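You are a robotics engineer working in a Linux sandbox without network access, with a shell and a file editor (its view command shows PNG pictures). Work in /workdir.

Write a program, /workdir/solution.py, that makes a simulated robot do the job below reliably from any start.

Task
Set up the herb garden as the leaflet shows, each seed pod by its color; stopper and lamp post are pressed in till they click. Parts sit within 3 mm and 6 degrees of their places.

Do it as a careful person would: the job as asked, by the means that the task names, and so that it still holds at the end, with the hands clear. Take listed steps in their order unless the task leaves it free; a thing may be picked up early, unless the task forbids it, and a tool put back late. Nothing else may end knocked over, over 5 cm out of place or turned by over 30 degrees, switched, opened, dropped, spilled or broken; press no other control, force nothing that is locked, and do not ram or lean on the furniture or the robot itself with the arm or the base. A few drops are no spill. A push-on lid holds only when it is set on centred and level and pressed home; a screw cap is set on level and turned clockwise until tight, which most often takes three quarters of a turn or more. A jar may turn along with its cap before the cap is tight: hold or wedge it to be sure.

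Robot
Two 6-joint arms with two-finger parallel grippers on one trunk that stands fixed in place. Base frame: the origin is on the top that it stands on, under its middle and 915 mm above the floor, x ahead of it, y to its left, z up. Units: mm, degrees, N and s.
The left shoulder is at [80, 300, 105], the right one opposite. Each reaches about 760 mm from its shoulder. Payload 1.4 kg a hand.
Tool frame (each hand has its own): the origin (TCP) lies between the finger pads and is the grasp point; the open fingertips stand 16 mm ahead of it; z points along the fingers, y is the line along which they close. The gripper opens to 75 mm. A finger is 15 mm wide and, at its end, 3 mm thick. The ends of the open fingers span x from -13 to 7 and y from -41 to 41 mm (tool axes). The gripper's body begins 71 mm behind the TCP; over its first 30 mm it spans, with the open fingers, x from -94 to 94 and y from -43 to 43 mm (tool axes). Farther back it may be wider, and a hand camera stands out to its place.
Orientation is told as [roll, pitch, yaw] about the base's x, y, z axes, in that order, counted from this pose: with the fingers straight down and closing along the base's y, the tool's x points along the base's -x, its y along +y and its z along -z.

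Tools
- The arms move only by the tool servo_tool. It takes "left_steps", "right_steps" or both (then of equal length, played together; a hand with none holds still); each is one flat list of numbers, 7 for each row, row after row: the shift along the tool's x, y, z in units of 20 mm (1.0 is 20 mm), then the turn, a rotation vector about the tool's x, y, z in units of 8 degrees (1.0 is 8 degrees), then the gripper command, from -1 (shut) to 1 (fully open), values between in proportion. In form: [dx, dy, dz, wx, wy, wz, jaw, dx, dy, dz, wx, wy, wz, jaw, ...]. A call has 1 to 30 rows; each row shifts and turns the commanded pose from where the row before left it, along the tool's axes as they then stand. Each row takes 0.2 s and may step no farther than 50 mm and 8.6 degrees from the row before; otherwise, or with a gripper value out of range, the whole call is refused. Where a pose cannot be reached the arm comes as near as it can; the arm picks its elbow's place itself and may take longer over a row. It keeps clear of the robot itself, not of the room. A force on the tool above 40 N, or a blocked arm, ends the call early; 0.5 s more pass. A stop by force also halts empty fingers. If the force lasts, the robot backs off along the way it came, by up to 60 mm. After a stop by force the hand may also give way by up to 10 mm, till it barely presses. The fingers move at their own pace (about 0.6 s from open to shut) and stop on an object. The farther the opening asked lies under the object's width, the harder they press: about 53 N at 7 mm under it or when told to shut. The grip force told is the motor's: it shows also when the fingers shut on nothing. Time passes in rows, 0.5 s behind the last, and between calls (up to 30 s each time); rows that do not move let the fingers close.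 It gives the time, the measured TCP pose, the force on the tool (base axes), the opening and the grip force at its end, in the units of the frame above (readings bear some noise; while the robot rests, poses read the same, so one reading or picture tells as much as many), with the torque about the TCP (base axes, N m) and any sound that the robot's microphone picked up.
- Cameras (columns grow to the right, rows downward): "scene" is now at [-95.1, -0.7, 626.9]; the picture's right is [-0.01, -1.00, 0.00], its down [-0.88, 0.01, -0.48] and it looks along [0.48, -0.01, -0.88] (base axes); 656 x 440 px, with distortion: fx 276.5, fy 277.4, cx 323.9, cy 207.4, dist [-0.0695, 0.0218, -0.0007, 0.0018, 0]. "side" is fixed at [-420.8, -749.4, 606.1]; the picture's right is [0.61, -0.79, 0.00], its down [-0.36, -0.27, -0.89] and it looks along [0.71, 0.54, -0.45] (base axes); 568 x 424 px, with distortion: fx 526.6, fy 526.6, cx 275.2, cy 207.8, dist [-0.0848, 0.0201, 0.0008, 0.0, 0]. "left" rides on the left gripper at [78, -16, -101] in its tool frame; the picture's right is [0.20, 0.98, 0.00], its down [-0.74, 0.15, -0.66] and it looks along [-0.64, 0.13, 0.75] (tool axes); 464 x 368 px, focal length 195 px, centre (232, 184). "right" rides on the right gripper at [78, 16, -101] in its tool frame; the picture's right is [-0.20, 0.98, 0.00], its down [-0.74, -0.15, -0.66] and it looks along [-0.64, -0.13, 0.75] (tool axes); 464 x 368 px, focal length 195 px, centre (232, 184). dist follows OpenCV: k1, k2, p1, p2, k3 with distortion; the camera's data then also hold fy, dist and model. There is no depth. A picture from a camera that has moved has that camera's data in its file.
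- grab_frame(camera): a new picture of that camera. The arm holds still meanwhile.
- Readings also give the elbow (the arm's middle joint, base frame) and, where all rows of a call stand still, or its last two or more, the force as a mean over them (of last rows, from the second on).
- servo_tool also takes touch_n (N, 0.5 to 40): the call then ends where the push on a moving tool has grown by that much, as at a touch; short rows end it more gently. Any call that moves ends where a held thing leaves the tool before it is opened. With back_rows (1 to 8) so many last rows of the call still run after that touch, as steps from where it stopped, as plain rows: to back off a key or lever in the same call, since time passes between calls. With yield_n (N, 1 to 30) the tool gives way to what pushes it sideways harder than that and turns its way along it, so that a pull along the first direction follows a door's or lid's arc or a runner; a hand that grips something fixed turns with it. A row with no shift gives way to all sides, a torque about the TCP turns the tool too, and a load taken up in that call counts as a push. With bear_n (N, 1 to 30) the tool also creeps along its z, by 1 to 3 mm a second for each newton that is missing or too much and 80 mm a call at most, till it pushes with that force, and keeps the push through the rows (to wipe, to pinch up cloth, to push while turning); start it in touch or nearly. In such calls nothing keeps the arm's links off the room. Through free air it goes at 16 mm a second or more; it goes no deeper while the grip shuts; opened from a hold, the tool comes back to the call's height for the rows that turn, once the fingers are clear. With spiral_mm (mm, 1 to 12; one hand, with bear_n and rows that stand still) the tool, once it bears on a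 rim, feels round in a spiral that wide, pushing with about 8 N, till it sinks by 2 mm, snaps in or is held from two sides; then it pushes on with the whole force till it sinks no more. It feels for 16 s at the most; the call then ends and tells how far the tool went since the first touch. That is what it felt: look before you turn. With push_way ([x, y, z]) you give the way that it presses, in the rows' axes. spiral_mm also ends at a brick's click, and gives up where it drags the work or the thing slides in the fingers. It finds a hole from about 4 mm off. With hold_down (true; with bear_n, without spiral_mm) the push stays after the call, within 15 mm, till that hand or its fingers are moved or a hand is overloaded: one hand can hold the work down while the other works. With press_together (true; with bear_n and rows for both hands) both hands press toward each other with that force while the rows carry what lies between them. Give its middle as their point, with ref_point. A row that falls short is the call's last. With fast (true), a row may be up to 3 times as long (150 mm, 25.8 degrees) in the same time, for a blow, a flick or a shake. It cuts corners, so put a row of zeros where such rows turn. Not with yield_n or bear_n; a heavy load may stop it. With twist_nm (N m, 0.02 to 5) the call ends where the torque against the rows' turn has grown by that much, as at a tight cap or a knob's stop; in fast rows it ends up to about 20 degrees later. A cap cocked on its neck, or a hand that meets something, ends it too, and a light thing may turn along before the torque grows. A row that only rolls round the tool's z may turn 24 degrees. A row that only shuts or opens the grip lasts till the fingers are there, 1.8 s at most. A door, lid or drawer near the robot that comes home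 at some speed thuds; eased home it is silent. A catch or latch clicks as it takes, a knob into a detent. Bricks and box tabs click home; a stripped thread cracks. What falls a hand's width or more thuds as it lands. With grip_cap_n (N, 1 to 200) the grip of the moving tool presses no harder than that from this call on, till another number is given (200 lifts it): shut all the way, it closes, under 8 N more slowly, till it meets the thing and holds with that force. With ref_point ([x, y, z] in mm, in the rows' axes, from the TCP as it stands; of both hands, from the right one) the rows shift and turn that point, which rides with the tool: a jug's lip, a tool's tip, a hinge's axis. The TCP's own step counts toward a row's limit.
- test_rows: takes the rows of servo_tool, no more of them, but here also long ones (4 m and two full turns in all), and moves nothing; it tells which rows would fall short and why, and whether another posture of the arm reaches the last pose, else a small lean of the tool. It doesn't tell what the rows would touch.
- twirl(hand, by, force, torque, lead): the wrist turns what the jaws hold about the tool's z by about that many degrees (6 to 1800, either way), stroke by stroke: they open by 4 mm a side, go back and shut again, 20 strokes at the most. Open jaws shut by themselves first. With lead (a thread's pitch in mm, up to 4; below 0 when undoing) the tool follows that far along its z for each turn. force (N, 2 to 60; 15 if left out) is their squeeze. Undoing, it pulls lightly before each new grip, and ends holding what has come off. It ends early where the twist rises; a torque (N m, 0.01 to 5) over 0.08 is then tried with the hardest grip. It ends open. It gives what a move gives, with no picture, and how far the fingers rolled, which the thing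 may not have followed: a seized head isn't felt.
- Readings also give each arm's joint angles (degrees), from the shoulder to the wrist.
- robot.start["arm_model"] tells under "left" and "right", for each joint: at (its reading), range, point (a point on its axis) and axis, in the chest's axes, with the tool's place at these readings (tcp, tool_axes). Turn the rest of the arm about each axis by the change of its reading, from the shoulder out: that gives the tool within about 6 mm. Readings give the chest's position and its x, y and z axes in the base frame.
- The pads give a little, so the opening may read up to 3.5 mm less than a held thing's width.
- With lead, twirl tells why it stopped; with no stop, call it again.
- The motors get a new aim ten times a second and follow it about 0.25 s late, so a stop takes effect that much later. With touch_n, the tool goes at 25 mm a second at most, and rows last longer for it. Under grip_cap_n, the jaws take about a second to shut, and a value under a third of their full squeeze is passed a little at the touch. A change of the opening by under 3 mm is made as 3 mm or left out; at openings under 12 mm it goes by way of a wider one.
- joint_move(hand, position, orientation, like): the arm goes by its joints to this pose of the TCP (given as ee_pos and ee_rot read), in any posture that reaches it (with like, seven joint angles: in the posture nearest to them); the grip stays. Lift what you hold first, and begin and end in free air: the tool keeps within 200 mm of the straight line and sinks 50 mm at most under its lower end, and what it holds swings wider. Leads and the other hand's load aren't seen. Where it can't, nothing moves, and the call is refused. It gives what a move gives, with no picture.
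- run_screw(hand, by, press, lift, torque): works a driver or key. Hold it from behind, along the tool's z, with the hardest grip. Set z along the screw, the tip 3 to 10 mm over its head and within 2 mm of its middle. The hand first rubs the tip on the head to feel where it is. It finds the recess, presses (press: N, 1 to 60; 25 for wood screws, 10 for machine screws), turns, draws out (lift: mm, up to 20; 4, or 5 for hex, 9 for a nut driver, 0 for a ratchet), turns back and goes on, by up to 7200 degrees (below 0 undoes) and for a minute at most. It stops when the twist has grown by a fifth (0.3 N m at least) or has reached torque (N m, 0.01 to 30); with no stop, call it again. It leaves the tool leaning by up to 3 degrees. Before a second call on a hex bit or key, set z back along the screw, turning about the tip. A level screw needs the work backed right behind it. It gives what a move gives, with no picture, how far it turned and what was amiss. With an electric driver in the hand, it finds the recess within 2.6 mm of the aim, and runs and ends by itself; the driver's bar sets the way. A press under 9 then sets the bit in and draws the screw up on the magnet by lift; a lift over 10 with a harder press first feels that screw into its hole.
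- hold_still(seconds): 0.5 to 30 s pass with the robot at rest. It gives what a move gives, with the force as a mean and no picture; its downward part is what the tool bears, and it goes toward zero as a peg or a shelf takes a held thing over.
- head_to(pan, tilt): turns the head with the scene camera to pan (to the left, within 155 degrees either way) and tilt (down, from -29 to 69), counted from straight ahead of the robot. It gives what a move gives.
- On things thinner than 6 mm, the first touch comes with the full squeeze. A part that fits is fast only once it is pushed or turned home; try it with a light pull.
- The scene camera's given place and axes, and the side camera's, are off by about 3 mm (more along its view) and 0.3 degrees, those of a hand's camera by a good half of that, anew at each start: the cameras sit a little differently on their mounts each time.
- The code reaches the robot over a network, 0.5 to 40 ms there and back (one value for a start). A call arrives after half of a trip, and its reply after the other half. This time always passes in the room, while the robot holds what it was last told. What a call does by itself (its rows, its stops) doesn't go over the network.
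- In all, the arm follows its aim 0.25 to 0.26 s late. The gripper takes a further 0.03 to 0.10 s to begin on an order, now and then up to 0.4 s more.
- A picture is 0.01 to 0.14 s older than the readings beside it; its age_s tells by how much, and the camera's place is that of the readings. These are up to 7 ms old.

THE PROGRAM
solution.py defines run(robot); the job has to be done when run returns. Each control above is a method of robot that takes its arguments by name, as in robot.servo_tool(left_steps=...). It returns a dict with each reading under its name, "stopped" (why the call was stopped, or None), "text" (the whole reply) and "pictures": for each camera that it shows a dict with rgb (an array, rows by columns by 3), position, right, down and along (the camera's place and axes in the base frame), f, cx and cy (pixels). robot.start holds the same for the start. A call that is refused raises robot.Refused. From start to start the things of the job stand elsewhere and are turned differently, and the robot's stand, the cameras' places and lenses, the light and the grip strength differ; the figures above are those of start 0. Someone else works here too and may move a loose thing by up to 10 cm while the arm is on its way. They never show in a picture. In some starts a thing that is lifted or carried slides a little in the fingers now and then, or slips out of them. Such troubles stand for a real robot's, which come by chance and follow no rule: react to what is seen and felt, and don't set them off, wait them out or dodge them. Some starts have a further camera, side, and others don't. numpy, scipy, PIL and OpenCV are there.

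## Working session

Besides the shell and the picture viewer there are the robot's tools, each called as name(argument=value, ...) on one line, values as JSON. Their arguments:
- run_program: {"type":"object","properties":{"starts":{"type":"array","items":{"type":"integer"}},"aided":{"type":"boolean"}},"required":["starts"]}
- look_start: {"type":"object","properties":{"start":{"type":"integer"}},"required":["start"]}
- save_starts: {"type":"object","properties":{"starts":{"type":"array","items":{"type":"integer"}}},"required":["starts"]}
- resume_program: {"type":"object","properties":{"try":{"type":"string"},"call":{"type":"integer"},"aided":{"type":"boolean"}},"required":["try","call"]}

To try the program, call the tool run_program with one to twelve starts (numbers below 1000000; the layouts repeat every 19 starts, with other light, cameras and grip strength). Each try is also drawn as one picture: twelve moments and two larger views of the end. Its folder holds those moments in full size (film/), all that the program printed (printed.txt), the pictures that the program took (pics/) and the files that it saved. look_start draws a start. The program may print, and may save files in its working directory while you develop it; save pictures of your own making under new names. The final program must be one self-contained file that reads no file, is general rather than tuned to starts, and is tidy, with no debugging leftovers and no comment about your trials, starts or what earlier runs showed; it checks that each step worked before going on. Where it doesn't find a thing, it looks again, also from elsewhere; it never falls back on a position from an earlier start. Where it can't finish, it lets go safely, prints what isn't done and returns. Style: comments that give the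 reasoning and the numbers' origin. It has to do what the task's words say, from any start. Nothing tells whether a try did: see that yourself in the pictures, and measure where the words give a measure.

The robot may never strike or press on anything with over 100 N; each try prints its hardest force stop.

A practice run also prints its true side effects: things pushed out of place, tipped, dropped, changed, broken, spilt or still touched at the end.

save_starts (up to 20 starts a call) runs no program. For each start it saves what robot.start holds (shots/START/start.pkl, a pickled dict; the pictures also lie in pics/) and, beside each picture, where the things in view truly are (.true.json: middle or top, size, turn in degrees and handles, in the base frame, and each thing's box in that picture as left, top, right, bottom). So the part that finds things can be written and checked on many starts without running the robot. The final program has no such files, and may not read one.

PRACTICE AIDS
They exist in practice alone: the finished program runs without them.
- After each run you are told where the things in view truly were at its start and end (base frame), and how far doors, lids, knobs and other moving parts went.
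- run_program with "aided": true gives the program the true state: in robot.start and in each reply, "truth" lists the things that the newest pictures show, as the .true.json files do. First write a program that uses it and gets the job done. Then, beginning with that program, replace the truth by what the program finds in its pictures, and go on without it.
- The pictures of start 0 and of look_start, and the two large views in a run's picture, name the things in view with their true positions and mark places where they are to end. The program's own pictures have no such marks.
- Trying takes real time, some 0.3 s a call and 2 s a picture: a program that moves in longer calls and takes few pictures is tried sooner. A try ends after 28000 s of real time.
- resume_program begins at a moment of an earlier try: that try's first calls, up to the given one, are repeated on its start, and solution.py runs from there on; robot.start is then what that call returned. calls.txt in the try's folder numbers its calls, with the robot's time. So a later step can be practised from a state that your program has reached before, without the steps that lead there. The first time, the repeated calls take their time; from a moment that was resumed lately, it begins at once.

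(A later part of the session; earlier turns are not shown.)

run_program(starts=[20,44,45,109,110,111,112,113,114,115,116,117], aided=true)

```text
start 20: the program ran to its end; ended at 1050 s after 560 calls; force stops 0; side effects: none; picture: runs/037_start20/film.png
truly, at the start (base frame, mm): herb garden tank middle [315.0, 49.0, 38.0], turned -92.0 degrees; water pump middle [379.0, 249.0, 32.0], turned -89.0 degrees; pod deck middle [263.0, 347.0, 21.0], turned -89.0 degrees; basil seed pod middle [250.0, -423.0, 33.0], turned -93.0 degrees; clear dome middle [319.0, -306.0, 23.0], turned -93.0 degrees; chili seed pod middle [243.0, -543.0, 33.0], turned -93.0 degrees; clear dome middle [315.0, -366.0, 23.0], turned -93.0 degrees; dill seed pod middle [256.0, -303.0, 33.0], turned -93.0 degrees; clear dome middle [312.0, -426.0, 23.0], turned -93.0 degrees; thyme seed pod middle [253.0, -363.0, 33.0], turned -93.0 degrees; clear dome middle [309.0, -486.0, 23.0], turned -93.0 degrees; mint seed pod middle [246.0, -483.0, 33.0], turned -93.0 degrees; clear dome middle [306.0, -546.0, 23.0], turned -93.0 degrees; orange dipstick middle [376.0, 389.0, 42.0], turned -89.0 degrees; grow lamp hood middle [420.0, -432.0, 26.0], turned -93.0 degrees; teal filler stopper middle [378.0, 324.0, 21.0], turned -89.0 degrees
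truly, at the end (base frame, mm): herb garden tank middle [307.0, 46.0, 38.0], turned -85.0 degrees; water pump middle [324.0, 48.0, 31.0], turned -84.0 degrees; pod deck middle [294.0, 44.0, 78.0], turned -85.0 degrees; basil seed pod middle [258.0, 111.0, 61.0], turned -106.0 degrees; clear dome middle [316.0, 92.0, 90.0], turned -52.0 degrees; chili seed pod middle [264.0, 42.0, 61.0], turned -94.0 degrees; clear dome middle [325.0, 3.0, 90.0], turned -24.0 degrees; dill seed pod middle [271.0, -28.0, 61.0], turned -93.0 degrees; clear dome middle [257.0, 111.0, 90.0], turned -9.0 degrees; thyme seed pod middle [316.0, 92.0, 61.0], turned -95.0 degrees; clear dome middle [264.0, 42.0, 90.0], turned 5.0 degrees; mint seed pod middle [325.0, 3.0, 61.0], turned -79.0 degrees; clear dome middle [271.0, -27.0, 90.0], turned -12.0 degrees; orange dipstick middle [345.0, -39.0, 54.0], turned -141.0 degrees; grow lamp hood middle [330.0, 48.0, 212.0], turned -85.0 degrees; teal filler stopper middle [330.0, 136.0, 76.0], turned 140.0 degrees
calls 560 real 3492 cpu 170

start 44: the program ran to its end; ended at 962 s after 495 calls; force stops 0; side effects: none; picture: runs/037_start44/film.png
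truly, at the start (base frame, mm): herb garden tank middle [307.0, 50.0, 38.0], turned -93.0 degrees; water pump middle [361.0, 255.0, 32.0], turned -95.0 degrees; pod deck middle [256.0, 364.0, 21.0], turned -95.0 degrees; basil seed pod middle [234.0, -423.0, 33.0], turned -91.0 degrees; clear dome middle [298.0, -303.0, 23.0], turned -91.0 degrees; chili seed pod middle [232.0, -543.0, 33.0], turned -91.0 degrees; clear dome middle [297.0, -363.0, 23.0], turned -91.0 degrees; dill seed pod middle [235.0, -303.0, 33.0], turned -91.0 degrees; clear dome middle [297.0, -423.0, 23.0], turned -91.0 degrees; thyme seed pod middle [234.0, -363.0, 33.0], turned -91.0 degrees; clear dome middle [296.0, -483.0, 23.0], turned -91.0 degrees; mint seed pod middle [233.0, -483.0, 33.0], turned -91.0 degrees; clear dome middle [295.0, -543.0, 23.0], turned -91.0 degrees; orange dipstick middle [373.0, 394.0, 42.0], turned -95.0 degrees; grow lamp hood middle [404.0, -425.0, 26.0], turned -91.0 degrees; teal filler stopper middle [368.0, 330.0, 21.0], turned -95.0 degrees
truly, at the end (base frame, mm): herb garden tank middle [296.0, 45.0, 38.0], turned -83.0 degrees; water pump middle [313.0, 47.0, 31.0], turned -84.0 degrees; pod deck middle [283.0, 43.0, 78.0], turned -83.0 degrees; basil seed pod middle [246.0, 110.0, 61.0], turned -83.0 degrees; clear dome middle [304.0, 91.0, 90.0], turned -20.0 degrees; chili seed pod middle [254.0, 40.0, 61.0], turned -82.0 degrees; clear dome middle [314.0, 2.0, 90.0], turned -19.0 degrees; dill seed pod middle [261.0, -30.0, 61.0], turned -82.0 degrees; clear dome middle [246.0, 110.0, 90.0], turned 9.0 degrees; thyme seed pod middle [304.0, 91.0, 61.0], turned -85.0 degrees; clear dome middle [254.0, 41.0, 90.0], turned 5.0 degrees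; mint seed pod middle [314.0, 1.0, 61.0], turned -84.0 degrees; clear dome middle [261.0, -30.0, 90.0], turned 7.0 degrees; orange dipstick middle [337.0, -40.0, 54.0], turned -158.0 degrees; grow lamp hood middle [318.0, 48.0, 212.0], turned -84.0 degrees; teal filler stopper middle [317.0, 136.0, 76.0], turned 156.0 degrees
calls 495 real 3066 cpu 147

start 45: the program ran to its end; ended at 1166 s after 591 calls; force stops 0; side effects: none; picture: runs/037_start45/film.png
truly, at the start (base frame, mm): herb garden tank middle [335.0, 35.0, 38.0], turned -92.0 degrees; water pump middle [352.0, 241.0, 32.0], turned -98.0 degrees; pod deck middle [253.0, 356.0, 21.0], turned -98.0 degrees; basil seed pod middle [231.0, -418.0, 33.0], turned -92.0 degrees; clear dome middle [298.0, -300.0, 23.0], turned -92.0 degrees; chili seed pod middle [226.0, -537.0, 33.0], turned -92.0 degrees; clear dome middle [296.0, -360.0, 23.0], turned -92.0 degrees; dill seed pod middle [235.0, -298.0, 33.0], turned -92.0 degrees; clear dome middle [294.0, -420.0, 23.0], turned -92.0 degrees; thyme seed pod middle [233.0, -358.0, 33.0], turned -92.0 degrees; clear dome middle [291.0, -480.0, 23.0], turned -92.0 degrees; mint seed pod middle [228.0, -477.0, 33.0], turned -92.0 degrees; clear dome middle [289.0, -540.0, 23.0], turned -92.0 degrees; orange dipstick middle [372.0, 379.0, 42.0], turned -98.0 degrees; grow lamp hood middle [401.0, -424.0, 26.0], turned -92.0 degrees; teal filler stopper middle [363.0, 315.0, 21.0], turned -98.0 degrees
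truly, at the end (base frame, mm): herb garden tank middle [326.0, 32.0, 38.0], turned -85.0 degrees; water pump middle [344.0, 34.0, 31.0], turned -85.0 degrees; pod deck middle [313.0, 30.0, 78.0], turned -85.0 degrees; basil seed pod middle [276.0, 97.0, 61.0], turned -85.0 degrees; clear dome middle [333.0, 77.0, 90.0], turned 5.0 degrees; chili seed pod middle [283.0, 28.0, 61.0], turned -85.0 degrees; clear dome middle [342.0, -12.0, 90.0], turned -27.0 degrees; dill seed pod middle [289.0, -42.0, 61.0], turned -84.0 degrees; clear dome middle [276.0, 97.0, 90.0], turned 5.0 degrees; thyme seed pod middle [334.0, 77.0, 61.0], turned -85.0 degrees; clear dome middle [282.0, 27.0, 90.0], turned 71.0 degrees; mint seed pod middle [343.0, -12.0, 61.0], turned -85.0 degrees; clear dome middle [289.0, -41.0, 90.0], turned -8.0 degrees; orange dipstick middle [365.0, -54.0, 54.0], turned -172.0 degrees; grow lamp hood middle [349.0, 34.0, 212.0], turned -85.0 degrees; teal filler stopper middle [349.0, 122.0, 76.0], turned -144.0 degrees
Trouble with the dome: it does not sit right
Trouble with the dome: it has to be stood upright first
Trouble with the dome: it does not sit right
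Trouble with the dome: it has to be stood upright first
calls 591 real 3718 cpu 189

start 109: the program ran to its end; ended at 1150 s after 606 calls; force stops 0; side effects: none; picture: runs/037_start109/film.png
truly, at the start (base frame, mm): herb garden tank middle [319.0, 39.0, 38.0], turned -77.0 degrees; water pump middle [319.0, 255.0, 32.0], turned -108.0 degrees; pod deck middle [241.0, 385.0, 21.0], turned -108.0 degrees; basil seed pod middle [238.0, -434.0, 33.0], turned -88.0 degrees; clear dome middle [296.0, -312.0, 23.0], turned -88.0 degrees; chili seed pod middle [242.0, -554.0, 33.0], turned -88.0 degrees; clear dome middle [298.0, -372.0, 23.0], turned -88.0 degrees; dill seed pod middle [233.0, -314.0, 33.0], turned -88.0 degrees; clear dome middle [301.0, -432.0, 23.0], turned -88.0 degrees; thyme seed pod middle [235.0, -374.0, 33.0], turned -88.0 degrees; clear dome middle [303.0, -492.0, 23.0], turned -88.0 degrees; mint seed pod middle [240.0, -494.0, 33.0], turned -88.0 degrees; clear dome middle [305.0, -551.0, 23.0], turned -88.0 degrees; orange dipstick middle [361.0, 388.0, 42.0], turned -108.0 degrees; grow lamp hood middle [408.0, -427.0, 26.0], turned -88.0 degrees; teal filler stopper middle [342.0, 327.0, 21.0], turned -108.0 degrees
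truly, at the end (base frame, mm): herb garden tank middle [319.0, 40.0, 38.0], turned -79.0 degrees; water pump middle [336.0, 44.0, 31.0], turned -79.0 degrees; pod deck middle [307.0, 38.0, 78.0], turned -79.0 degrees; basil seed pod middle [264.0, 102.0, 61.0], turned -61.0 degrees; clear dome middle [323.0, 89.0, 90.0], turned -36.0 degrees; chili seed pod middle [278.0, 33.0, 61.0], turned -87.0 degrees; clear dome middle [341.0, 0.0, 90.0], turned -34.0 degrees; dill seed pod middle [291.0, -36.0, 61.0], turned -74.0 degrees; clear dome middle [264.0, 102.0, 90.0], turned -4.0 degrees; thyme seed pod middle [323.0, 88.0, 61.0], turned -77.0 degrees; clear dome middle [278.0, 32.0, 90.0], turned 16.0 degrees; mint seed pod middle [341.0, 0.0, 61.0], turned -80.0 degrees; clear dome middle [291.0, -36.0, 90.0], turned -4.0 degrees; orange dipstick middle [368.0, -39.0, 54.0], turned -147.0 degrees; grow lamp hood middle [341.0, 45.0, 212.0], turned -79.0 degrees; teal filler stopper middle [333.0, 133.0, 76.0], turned -154.0 degrees
calls 606 real 3703 cpu 185

start 110: the program ran to its end; ended at 1019 s after 535 calls; force stops 0; side effects: none; picture: runs/037_start110/film.png
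truly, at the start (base frame, mm): herb garden tank middle [321.0, 32.0, 38.0], turned -102.0 degrees; water pump middle [374.0, 256.0, 32.0], turned -88.0 degrees; pod deck middle [256.0, 351.0, 21.0], turned -88.0 degrees; basil seed pod middle [246.0, -430.0, 33.0], turned -90.0 degrees; clear dome middle [311.0, -311.0, 23.0], turned -90.0 degrees; chili seed pod middle [245.0, -550.0, 33.0], turned -90.0 degrees; clear dome middle [310.0, -371.0, 23.0], turned -90.0 degrees; dill seed pod middle [248.0, -310.0, 33.0], turned -90.0 degrees; clear dome middle [309.0, -431.0, 23.0], turned -90.0 degrees; thyme seed pod middle [247.0, -370.0, 33.0], turned -90.0 degrees; clear dome middle [309.0, -491.0, 23.0], turned -90.0 degrees; mint seed pod middle [246.0, -490.0, 33.0], turned -90.0 degrees; clear dome middle [308.0, -551.0, 23.0], turned -90.0 degrees; orange dipstick middle [368.0, 395.0, 42.0], turned -88.0 degrees; grow lamp hood middle [417.0, -432.0, 26.0], turned -90.0 degrees; teal filler stopper middle [371.0, 331.0, 21.0], turned -88.0 degrees
truly, at the end (base frame, mm): herb garden tank middle [313.0, 31.0, 38.0], turned -87.0 degrees; water pump middle [330.0, 32.0, 31.0], turned -87.0 degrees; pod deck middle [300.0, 30.0, 78.0], turned -86.0 degrees; basil seed pod middle [266.0, 99.0, 61.0], turned -86.0 degrees; clear dome middle [324.0, 77.0, 90.0], turned -26.0 degrees; chili seed pod middle [270.0, 28.0, 61.0], turned -86.0 degrees; clear dome middle [329.0, -13.0, 90.0], turned -26.0 degrees; dill seed pod middle [275.0, -41.0, 61.0], turned -86.0 degrees; clear dome middle [266.0, 98.0, 90.0], turned 0.0 degrees; thyme seed pod middle [323.0, 77.0, 61.0], turned -85.0 degrees; clear dome middle [271.0, 28.0, 90.0], turned 4.0 degrees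; mint seed pod middle [329.0, -13.0, 61.0], turned -86.0 degrees; clear dome middle [275.0, -40.0, 90.0], turned 3.0 degrees; orange dipstick middle [350.0, -55.0, 54.0], turned -146.0 degrees; grow lamp hood middle [335.0, 33.0, 212.0], turned -87.0 degrees; teal filler stopper middle [338.0, 121.0, 76.0], turned 154.0 degrees
calls 535 real 3318 cpu 167

start 111: the program ran to its end; ended at 1128 s after 579 calls; force stops 0; side effects: none; picture: runs/037_start111/film.png
truly, at the start (base frame, mm): herb garden tank middle [305.0, 48.0, 38.0], turned -91.0 degrees; water pump middle [324.0, 250.0, 32.0], turned -91.0 degrees; pod deck middle [212.0, 352.0, 21.0], turned -91.0 degrees; basil seed pod middle [260.0, -420.0, 33.0], turned -89.0 degrees; clear dome middle [321.0, -299.0, 23.0], turned -89.0 degrees; chili seed pod middle [262.0, -540.0, 33.0], turned -89.0 degrees; clear dome middle [322.0, -359.0, 23.0], turned -89.0 degrees; dill seed pod middle [258.0, -300.0, 33.0], turned -89.0 degrees; clear dome middle [323.0, -419.0, 23.0], turned -89.0 degrees; thyme seed pod middle [259.0, -360.0, 33.0], turned -89.0 degrees; clear dome middle [324.0, -479.0, 23.0], turned -89.0 degrees; mint seed pod middle [261.0, -480.0, 33.0], turned -89.0 degrees; clear dome middle [325.0, -539.0, 23.0], turned -89.0 degrees; orange dipstick middle [327.0, 390.0, 42.0], turned -91.0 degrees; grow lamp hood middle [431.0, -418.0, 26.0], turned -89.0 degrees; teal filler stopper middle [326.0, 325.0, 21.0], turned -91.0 degrees
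truly, at the end (base frame, mm): herb garden tank middle [296.0, 44.0, 38.0], turned -84.0 degrees; water pump middle [314.0, 46.0, 31.0], turned -84.0 degrees; pod deck middle [284.0, 42.0, 78.0], turned -84.0 degrees; basil seed pod middle [247.0, 109.0, 61.0], turned -84.0 degrees; clear dome middle [304.0, 90.0, 90.0], turned -26.0 degrees; chili seed pod middle [254.0, 39.0, 61.0], turned -85.0 degrees; clear dome middle [314.0, 0.0, 90.0], turned -18.0 degrees; dill seed pod middle [261.0, -30.0, 61.0], turned -82.0 degrees; clear dome middle [247.0, 109.0, 90.0], turned 102.0 degrees; thyme seed pod middle [305.0, 90.0, 61.0], turned -85.0 degrees; clear dome middle [255.0, 39.0, 90.0], turned 8.0 degrees; mint seed pod middle [314.0, 0.0, 61.0], turned -84.0 degrees; clear dome middle [261.0, -31.0, 90.0], turned 8.0 degrees; orange dipstick middle [336.0, -41.0, 54.0], turned -145.0 degrees; grow lamp hood middle [319.0, 46.0, 212.0], turned -84.0 degrees; teal filler stopper middle [319.0, 134.0, 76.0], turned -144.0 degrees
Trouble with the dome: it does not sit right
Trouble with the dome: it has to be stood upright first
calls 579 real 3564 cpu 175

start 112: the program ran to its end; ended at 1177 s after 601 calls; force stops 0; side effects: none; picture: runs/037_start112/film.png
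truly, at the start (base frame, mm): herb garden tank middle [330.0, 44.0, 38.0], turned -86.0 degrees; water pump middle [366.0, 260.0, 32.0], turned -93.0 degrees; pod deck middle [258.0, 366.0, 21.0], turned -93.0 degrees; basil seed pod middle [249.0, -427.0, 33.0], turned -82.0 degrees; clear dome middle [294.0, -299.0, 23.0], turned -82.0 degrees; chili seed pod middle [266.0, -546.0, 33.0], turned -82.0 degrees; clear dome middle [303.0, -359.0, 23.0], turned -82.0 degrees; dill seed pod middle [232.0, -308.0, 33.0], turned -82.0 degrees; clear dome middle [312.0, -418.0, 23.0], turned -82.0 degrees; thyme seed pod middle [241.0, -368.0, 33.0], turned -82.0 degrees; clear dome middle [320.0, -477.0, 23.0], turned -82.0 degrees; mint seed pod middle [258.0, -486.0, 33.0], turned -82.0 degrees; clear dome middle [329.0, -537.0, 23.0], turned -82.0 degrees; orange dipstick middle [374.0, 399.0, 42.0], turned -93.0 degrees; grow lamp hood middle [418.0, -403.0, 26.0], turned -82.0 degrees; teal filler stopper middle [370.0, 334.0, 21.0], turned -93.0 degrees
truly, at the end (base frame, mm): herb garden tank middle [320.0, 41.0, 38.0], turned -81.0 degrees; water pump middle [337.0, 43.0, 31.0], turned -82.0 degrees; pod deck middle [307.0, 39.0, 78.0], turned -81.0 degrees; basil seed pod middle [267.0, 103.0, 61.0], turned -81.0 degrees; clear dome middle [326.0, 88.0, 94.0], turned -43.0 degrees; chili seed pod middle [278.0, 34.0, 61.0], turned -81.0 degrees; clear dome middle [340.0, -1.0, 90.0], turned 33.0 degrees; dill seed pod middle [289.0, -35.0, 61.0], turned -81.0 degrees; clear dome middle [268.0, 103.0, 90.0], turned 9.0 degrees; thyme seed pod middle [326.0, 88.0, 61.0], turned -81.0 degrees; clear dome middle [278.0, 34.0, 90.0], turned 97.0 degrees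; mint seed pod middle [340.0, -1.0, 61.0], turned -81.0 degrees; clear dome middle [289.0, -34.0, 90.0], turned 9.0 degrees; orange dipstick middle [364.0, -42.0, 54.0], turned -140.0 degrees; grow lamp hood middle [343.0, 46.0, 212.0], turned -83.0 degrees; teal filler stopper middle [337.0, 132.0, 76.0], turned 159.0 degrees
Trouble with the dome: it does not sit right
Trouble with the dome: it has to be stood upright first
Trouble with the dome: it does not sit right
Trouble with the dome: it has to be stood upright first
calls 601 real 3788 cpu 190

start 113: the program ran to its end; ended at 979 s after 511 calls; force stops 0; side effects: none; picture: runs/037_start113/film.png
truly, at the start (base frame, mm): herb garden tank middle [298.0, 46.0, 38.0], turned -97.0 degrees; water pump middle [340.0, 245.0, 32.0], turned -95.0 degrees; pod deck middle [236.0, 355.0, 21.0], turned -95.0 degrees; basil seed pod middle [255.0, -430.0, 33.0], turned -90.0 degrees; clear dome middle [318.0, -310.0, 23.0], turned -90.0 degrees; chili seed pod middle [255.0, -550.0, 33.0], turned -90.0 degrees; clear dome middle [318.0, -370.0, 23.0], turned -90.0 degrees; dill seed pod middle [255.0, -310.0, 33.0], turned -90.0 degrees; clear dome middle [318.0, -430.0, 23.0], turned -90.0 degrees; thyme seed pod middle [255.0, -370.0, 33.0], turned -90.0 degrees; clear dome middle [318.0, -490.0, 23.0], turned -90.0 degrees; mint seed pod middle [255.0, -490.0, 33.0], turned -90.0 degrees; clear dome middle [318.0, -550.0, 23.0], turned -90.0 degrees; orange dipstick middle [353.0, 384.0, 42.0], turned -95.0 degrees; grow lamp hood middle [425.0, -430.0, 26.0], turned -90.0 degrees; teal filler stopper middle [347.0, 319.0, 21.0], turned -95.0 degrees
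truly, at the end (base frame, mm): herb garden tank middle [287.0, 42.0, 38.0], turned -84.0 degrees; water pump middle [304.0, 44.0, 31.0], turned -84.0 degrees; pod deck middle [274.0, 41.0, 78.0], turned -85.0 degrees; basil seed pod middle [237.0, 107.0, 61.0], turned -86.0 degrees; clear dome middle [296.0, 88.0, 90.0], turned -24.0 degrees; chili seed pod middle [244.0, 37.0, 61.0], turned -85.0 degrees; clear dome middle [304.0, -3.0, 90.0], turned -24.0 degrees; dill seed pod middle [250.0, -32.0, 61.0], turned -83.0 degrees; clear dome middle [237.0, 107.0, 94.0], turned 1.0 degrees; thyme seed pod middle [296.0, 88.0, 61.0], turned -84.0 degrees; clear dome middle [244.0, 37.0, 90.0], turned 6.0 degrees; mint seed pod middle [304.0, -2.0, 61.0], turned -84.0 degrees; clear dome middle [250.0, -32.0, 90.0], turned 7.0 degrees; orange dipstick middle [326.0, -43.0, 54.0], turned 164.0 degrees; grow lamp hood middle [310.0, 44.0, 212.0], turned -84.0 degrees; teal filler stopper middle [310.0, 132.0, 76.0], turned -144.0 degrees
calls 511 real 3136 cpu 149

start 114: the program ran to its end; ended at 1199 s after 618 calls; force stops 0; side effects: none; picture: runs/037_start114/film.png
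truly, at the start (base frame, mm): herb garden tank middle [320.0, 60.0, 38.0], turned -88.0 degrees; water pump middle [352.0, 261.0, 32.0], turned -96.0 degrees; pod deck middle [248.0, 371.0, 21.0], turned -96.0 degrees; basil seed pod middle [262.0, -426.0, 33.0], turned -87.0 degrees; clear dome middle [319.0, -303.0, 23.0], turned -87.0 degrees; chili seed pod middle [268.0, -546.0, 33.0], turned -87.0 degrees; clear dome middle [322.0, -363.0, 23.0], turned -87.0 degrees; dill seed pod middle [256.0, -307.0, 33.0], turned -87.0 degrees; clear dome middle [325.0, -423.0, 23.0], turned -87.0 degrees; thyme seed pod middle [259.0, -366.0, 33.0], turned -87.0 degrees; clear dome middle [328.0, -483.0, 23.0], turned -87.0 degrees; mint seed pod middle [265.0, -486.0, 33.0], turned -87.0 degrees; clear dome middle [331.0, -543.0, 23.0], turned -87.0 degrees; orange dipstick middle [366.0, 400.0, 42.0], turned -96.0 degrees; grow lamp hood middle [432.0, -418.0, 26.0], turned -87.0 degrees; teal filler stopper middle [359.0, 335.0, 21.0], turned -96.0 degrees
truly, at the end (base frame, mm): herb garden tank middle [312.0, 55.0, 38.0], turned -76.0 degrees; water pump middle [330.0, 59.0, 31.0], turned -76.0 degrees; pod deck middle [300.0, 51.0, 78.0], turned -76.0 degrees; basil seed pod middle [253.0, 111.0, 61.0], turned -78.0 degrees; clear dome middle [314.0, 102.0, 90.0], turned 13.0 degrees; chili seed pod middle [271.0, 43.0, 61.0], turned -82.0 degrees; clear dome middle [337.0, 14.0, 90.0], turned 25.0 degrees; dill seed pod middle [288.0, -24.0, 61.0], turned -75.0 degrees; clear dome middle [253.0, 111.0, 90.0], turned 18.0 degrees; thyme seed pod middle [314.0, 102.0, 61.0], turned -75.0 degrees; clear dome middle [271.0, 42.0, 90.0], turned -10.0 degrees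; mint seed pod middle [336.0, 14.0, 61.0], turned -70.0 degrees; clear dome middle [288.0, -24.0, 90.0], turned 151.0 degrees; orange dipstick middle [364.0, -23.0, 54.0], turned -72.0 degrees; grow lamp hood middle [334.0, 60.0, 212.0], turned -76.0 degrees; teal filler stopper middle [321.0, 147.0, 76.0], turned -121.0 degrees
Trouble with the dome: it does not sit right
Trouble with the dome: it has to be stood upright first
Trouble with the dome: it does not sit right
Trouble with the dome: it has to be stood upright first
calls 618 real 3822 cpu 187

start 115: the program ran to its end; ended at 1398 s after 689 calls; force stops 0; side effects: none; picture: runs/037_start115/film.png
truly, at the start (base frame, mm): herb garden tank middle [315.0, 49.0, 38.0], turned -92.0 degrees; water pump middle [379.0, 249.0, 32.0], turned -89.0 degrees; pod deck middle [263.0, 347.0, 21.0], turned -89.0 degrees; basil seed pod middle [250.0, -423.0, 33.0], turned -93.0 degrees; clear dome middle [319.0, -306.0, 23.0], turned -93.0 degrees; chili seed pod middle [243.0, -543.0, 33.0], turned -93.0 degrees; clear dome middle [315.0, -366.0, 23.0], turned -93.0 degrees; dill seed pod middle [256.0, -303.0, 33.0], turned -93.0 degrees; clear dome middle [312.0, -426.0, 23.0], turned -93.0 degrees; thyme seed pod middle [253.0, -363.0, 33.0], turned -93.0 degrees; clear dome middle [309.0, -486.0, 23.0], turned -93.0 degrees; mint seed pod middle [246.0, -483.0, 33.0], turned -93.0 degrees; clear dome middle [306.0, -546.0, 23.0], turned -93.0 degrees; orange dipstick middle [376.0, 389.0, 42.0], turned -89.0 degrees; grow lamp hood middle [420.0, -432.0, 26.0], turned -93.0 degrees; teal filler stopper middle [378.0, 324.0, 21.0], turned -89.0 degrees
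truly, at the end (base frame, mm): herb garden tank middle [308.0, 47.0, 38.0], turned -85.0 degrees; water pump middle [325.0, 49.0, 31.0], turned -85.0 degrees; pod deck middle [295.0, 45.0, 78.0], turned -85.0 degrees; basil seed pod middle [258.0, 112.0, 61.0], turned -83.0 degrees; clear dome middle [359.0, -239.0, 15.0], turned -22.0 degrees; chili seed pod middle [265.0, 42.0, 61.0], turned -84.0 degrees; clear dome middle [315.0, 91.0, 90.0], turned -25.0 degrees; dill seed pod middle [271.0, -28.0, 61.0], turned -85.0 degrees; clear dome middle [325.0, 3.0, 90.0], turned -10.0 degrees; thyme seed pod middle [316.0, 92.0, 61.0], turned -91.0 degrees; clear dome middle [258.0, 112.0, 90.0], turned 6.0 degrees; mint seed pod middle [325.0, 2.0, 61.0], turned -85.0 degrees; clear dome middle [264.0, 42.0, 90.0], turned 5.0 degrees; orange dipstick middle [346.0, -39.0, 54.0], turned -144.0 degrees; grow lamp hood middle [420.0, -432.0, 26.0], turned -93.0 degrees; teal filler stopper middle [330.0, 137.0, 76.0], turned 140.0 degrees
Trouble with the dome: it does not sit right
Trouble with the dome: it has to be stood upright first
Trouble with the dome: the dome cannot be found
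Trouble with the dome: the dome cannot be found
Trouble with the dome: the dome cannot be found
Trouble with the dome: the dome cannot be found
Trouble with the dome: the dome cannot be found
Trouble with the dome: the dome cannot be found
Trouble with the dome: the dome cannot be found
Trouble with the dome: the dome cannot be found
Stopped, as seven attempts failed. Not done: dome, post, hood.
calls 689 real 3892 cpu 256

start 116: the program ran to its end; ended at 1088 s after 564 calls; force stops 0; side effects: none; picture: runs/037_start116/film.png
truly, at the start (base frame, mm): herb garden tank middle [305.0, 37.0, 38.0], turned -101.0 degrees; water pump middle [310.0, 249.0, 32.0], turned -101.0 degrees; pod deck middle [217.0, 368.0, 21.0], turned -101.0 degrees; basil seed pod middle [246.0, -432.0, 33.0], turned -85.0 degrees; clear dome middle [297.0, -307.0, 23.0], turned -85.0 degrees; chili seed pod middle [257.0, -552.0, 33.0], turned -85.0 degrees; clear dome middle [303.0, -367.0, 23.0], turned -85.0 degrees; dill seed pod middle [235.0, -313.0, 33.0], turned -85.0 degrees; clear dome middle [308.0, -426.0, 23.0], turned -85.0 degrees; thyme seed pod middle [240.0, -372.0, 33.0], turned -85.0 degrees; clear dome middle [314.0, -486.0, 23.0], turned -85.0 degrees; mint seed pod middle [251.0, -492.0, 33.0], turned -85.0 degrees; clear dome middle [320.0, -546.0, 23.0], turned -85.0 degrees; orange dipstick middle [336.0, 386.0, 42.0], turned -101.0 degrees; grow lamp hood middle [416.0, -416.0, 26.0], turned -85.0 degrees; teal filler stopper middle [324.0, 322.0, 21.0], turned -101.0 degrees
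truly, at the end (base frame, mm): herb garden tank middle [294.0, 34.0, 38.0], turned -88.0 degrees; water pump middle [311.0, 34.0, 31.0], turned -88.0 degrees; pod deck middle [281.0, 34.0, 78.0], turned -88.0 degrees; basil seed pod middle [249.0, 103.0, 61.0], turned -90.0 degrees; clear dome middle [305.0, 81.0, 94.0], turned -25.0 degrees; chili seed pod middle [251.0, 33.0, 61.0], turned -90.0 degrees; clear dome middle [308.0, -10.0, 90.0], turned -28.0 degrees; dill seed pod middle [253.0, -37.0, 61.0], turned -89.0 degrees; clear dome middle [249.0, 103.0, 90.0], turned 4.0 degrees; thyme seed pod middle [305.0, 80.0, 61.0], turned -88.0 degrees; clear dome middle [251.0, 33.0, 90.0], turned 120.0 degrees; mint seed pod middle [308.0, -10.0, 61.0], turned -88.0 degrees; clear dome middle [254.0, -36.0, 90.0], turned -6.0 degrees; orange dipstick middle [329.0, -53.0, 54.0], turned -139.0 degrees; grow lamp hood middle [317.0, 35.0, 212.0], turned -88.0 degrees; teal filler stopper middle [322.0, 123.0, 76.0], turned -147.0 degrees
Trouble with the dome: it does not sit right
Trouble with the dome: it has to be stood upright first
calls 564 real 3476 cpu 171

start 117: the program ran to its end; ended at 1045 s after 540 calls; force stops 0; side effects: none; picture: runs/037_start117/film.png
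truly, at the start (base frame, mm): herb garden tank middle [322.0, 39.0, 38.0], turned -80.0 degrees; water pump middle [335.0, 252.0, 32.0], turned -94.0 degrees; pod deck middle [228.0, 360.0, 21.0], turned -94.0 degrees; basil seed pod middle [245.0, -433.0, 33.0], turned -87.0 degrees; clear dome middle [302.0, -310.0, 23.0], turned -87.0 degrees; chili seed pod middle [250.0, -553.0, 33.0], turned -87.0 degrees; clear dome middle [305.0, -370.0, 23.0], turned -87.0 degrees; dill seed pod middle [239.0, -313.0, 33.0], turned -87.0 degrees; clear dome middle [308.0, -430.0, 23.0], turned -87.0 degrees; thyme seed pod middle [242.0, -373.0, 33.0], turned -87.0 degrees; clear dome middle [311.0, -490.0, 23.0], turned -87.0 degrees; mint seed pod middle [248.0, -493.0, 33.0], turned -87.0 degrees; clear dome middle [313.0, -550.0, 23.0], turned -87.0 degrees; orange dipstick middle [345.0, 392.0, 42.0], turned -94.0 degrees; grow lamp hood middle [415.0, -425.0, 26.0], turned -87.0 degrees; teal filler stopper middle [340.0, 327.0, 21.0], turned -94.0 degrees
truly, at the end (base frame, mm): herb garden tank middle [323.0, 39.0, 38.0], turned -81.0 degrees; water pump middle [340.0, 42.0, 31.0], turned -81.0 degrees; pod deck middle [311.0, 37.0, 78.0], turned -81.0 degrees; basil seed pod middle [270.0, 102.0, 61.0], turned -81.0 degrees; clear dome middle [329.0, 84.0, 90.0], turned -38.0 degrees; chili seed pod middle [281.0, 33.0, 61.0], turned -81.0 degrees; clear dome middle [343.0, -4.0, 90.0], turned -19.0 degrees; dill seed pod middle [292.0, -36.0, 61.0], turned -82.0 degrees; clear dome middle [270.0, 101.0, 90.0], turned 4.0 degrees; thyme seed pod middle [329.0, 85.0, 61.0], turned -81.0 degrees; clear dome middle [281.0, 34.0, 90.0], turned 10.0 degrees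; mint seed pod middle [343.0, -3.0, 61.0], turned -81.0 degrees; clear dome middle [293.0, -36.0, 90.0], turned 8.0 degrees; orange dipstick middle [368.0, -43.0, 54.0], turned -143.0 degrees; grow lamp hood middle [345.0, 44.0, 212.0], turned -82.0 degrees; teal filler stopper middle [340.0, 131.0, 76.0], turned -126.0 degrees
calls 540 real 3377 cpu 163
```

```bash
cd /workdir; ls; wc -l src/*; cat build.py; ls runs | tail -30
```

```text
build.py
dev
pics
runs
sheet.py
shots
solution.py
src
src_030
src_034
start0
v
  104 src/a_geometry.py
  178 src/b_shapes.py
  158 src/c_view.py
  407 src/d_world.py
  187 src/e_arm.py
  218 src/f_gardener.py
  484 src/g_job.py
 1736 total
#!/usr/bin/env python
# build.py [final] [stop=N] [resume=RUN:CALL]
import sys,glob,re
opt=dict(a.split('=') if '=' in a else (a,1) for a in sys.argv[1:])
s=''.join(open(f).read() for f in sorted(glob.glob('/workdir/src/[a-z]_*.py')))
if 'final' in opt:
    s=''.join(l for l in s.splitlines(True) if not re.match(r'\s*(note|checkpoint|self\.show)\(',l))
else:
    res=None
    if 'resume' in opt:
        r,c=opt['resume'].split(':');res=glob.glob('/workdir/runs/%s*'%r)[0]+'/state_%s.pkl'%c
    s+=open('/workdir/dev/hook.py').read()+'STOP=%s\nRESUME=%r\n'%(opt.get('stop'),res)
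    if 'exp' in opt: s+=open('/workdir/dev/%s.py'%opt['exp']).read()
open('/workdir/solution.py','w').write(s);compile(s,'solution.py','exec');print(len(s.splitlines()),'lines')
034_start44
034_start45
034_start47
034_start53
034_start8
035_start100
035_start101
035_start102
035_start103
035_start104
035_start105
035_start106
035_start107
035_start108
035_start3
035_start44
035_start45
036_start20
037_start109
037_start110
037_start111
037_start112
037_start113
037_start114
037_start115
037_start116
037_start117
037_start20
037_start44
037_start45
```

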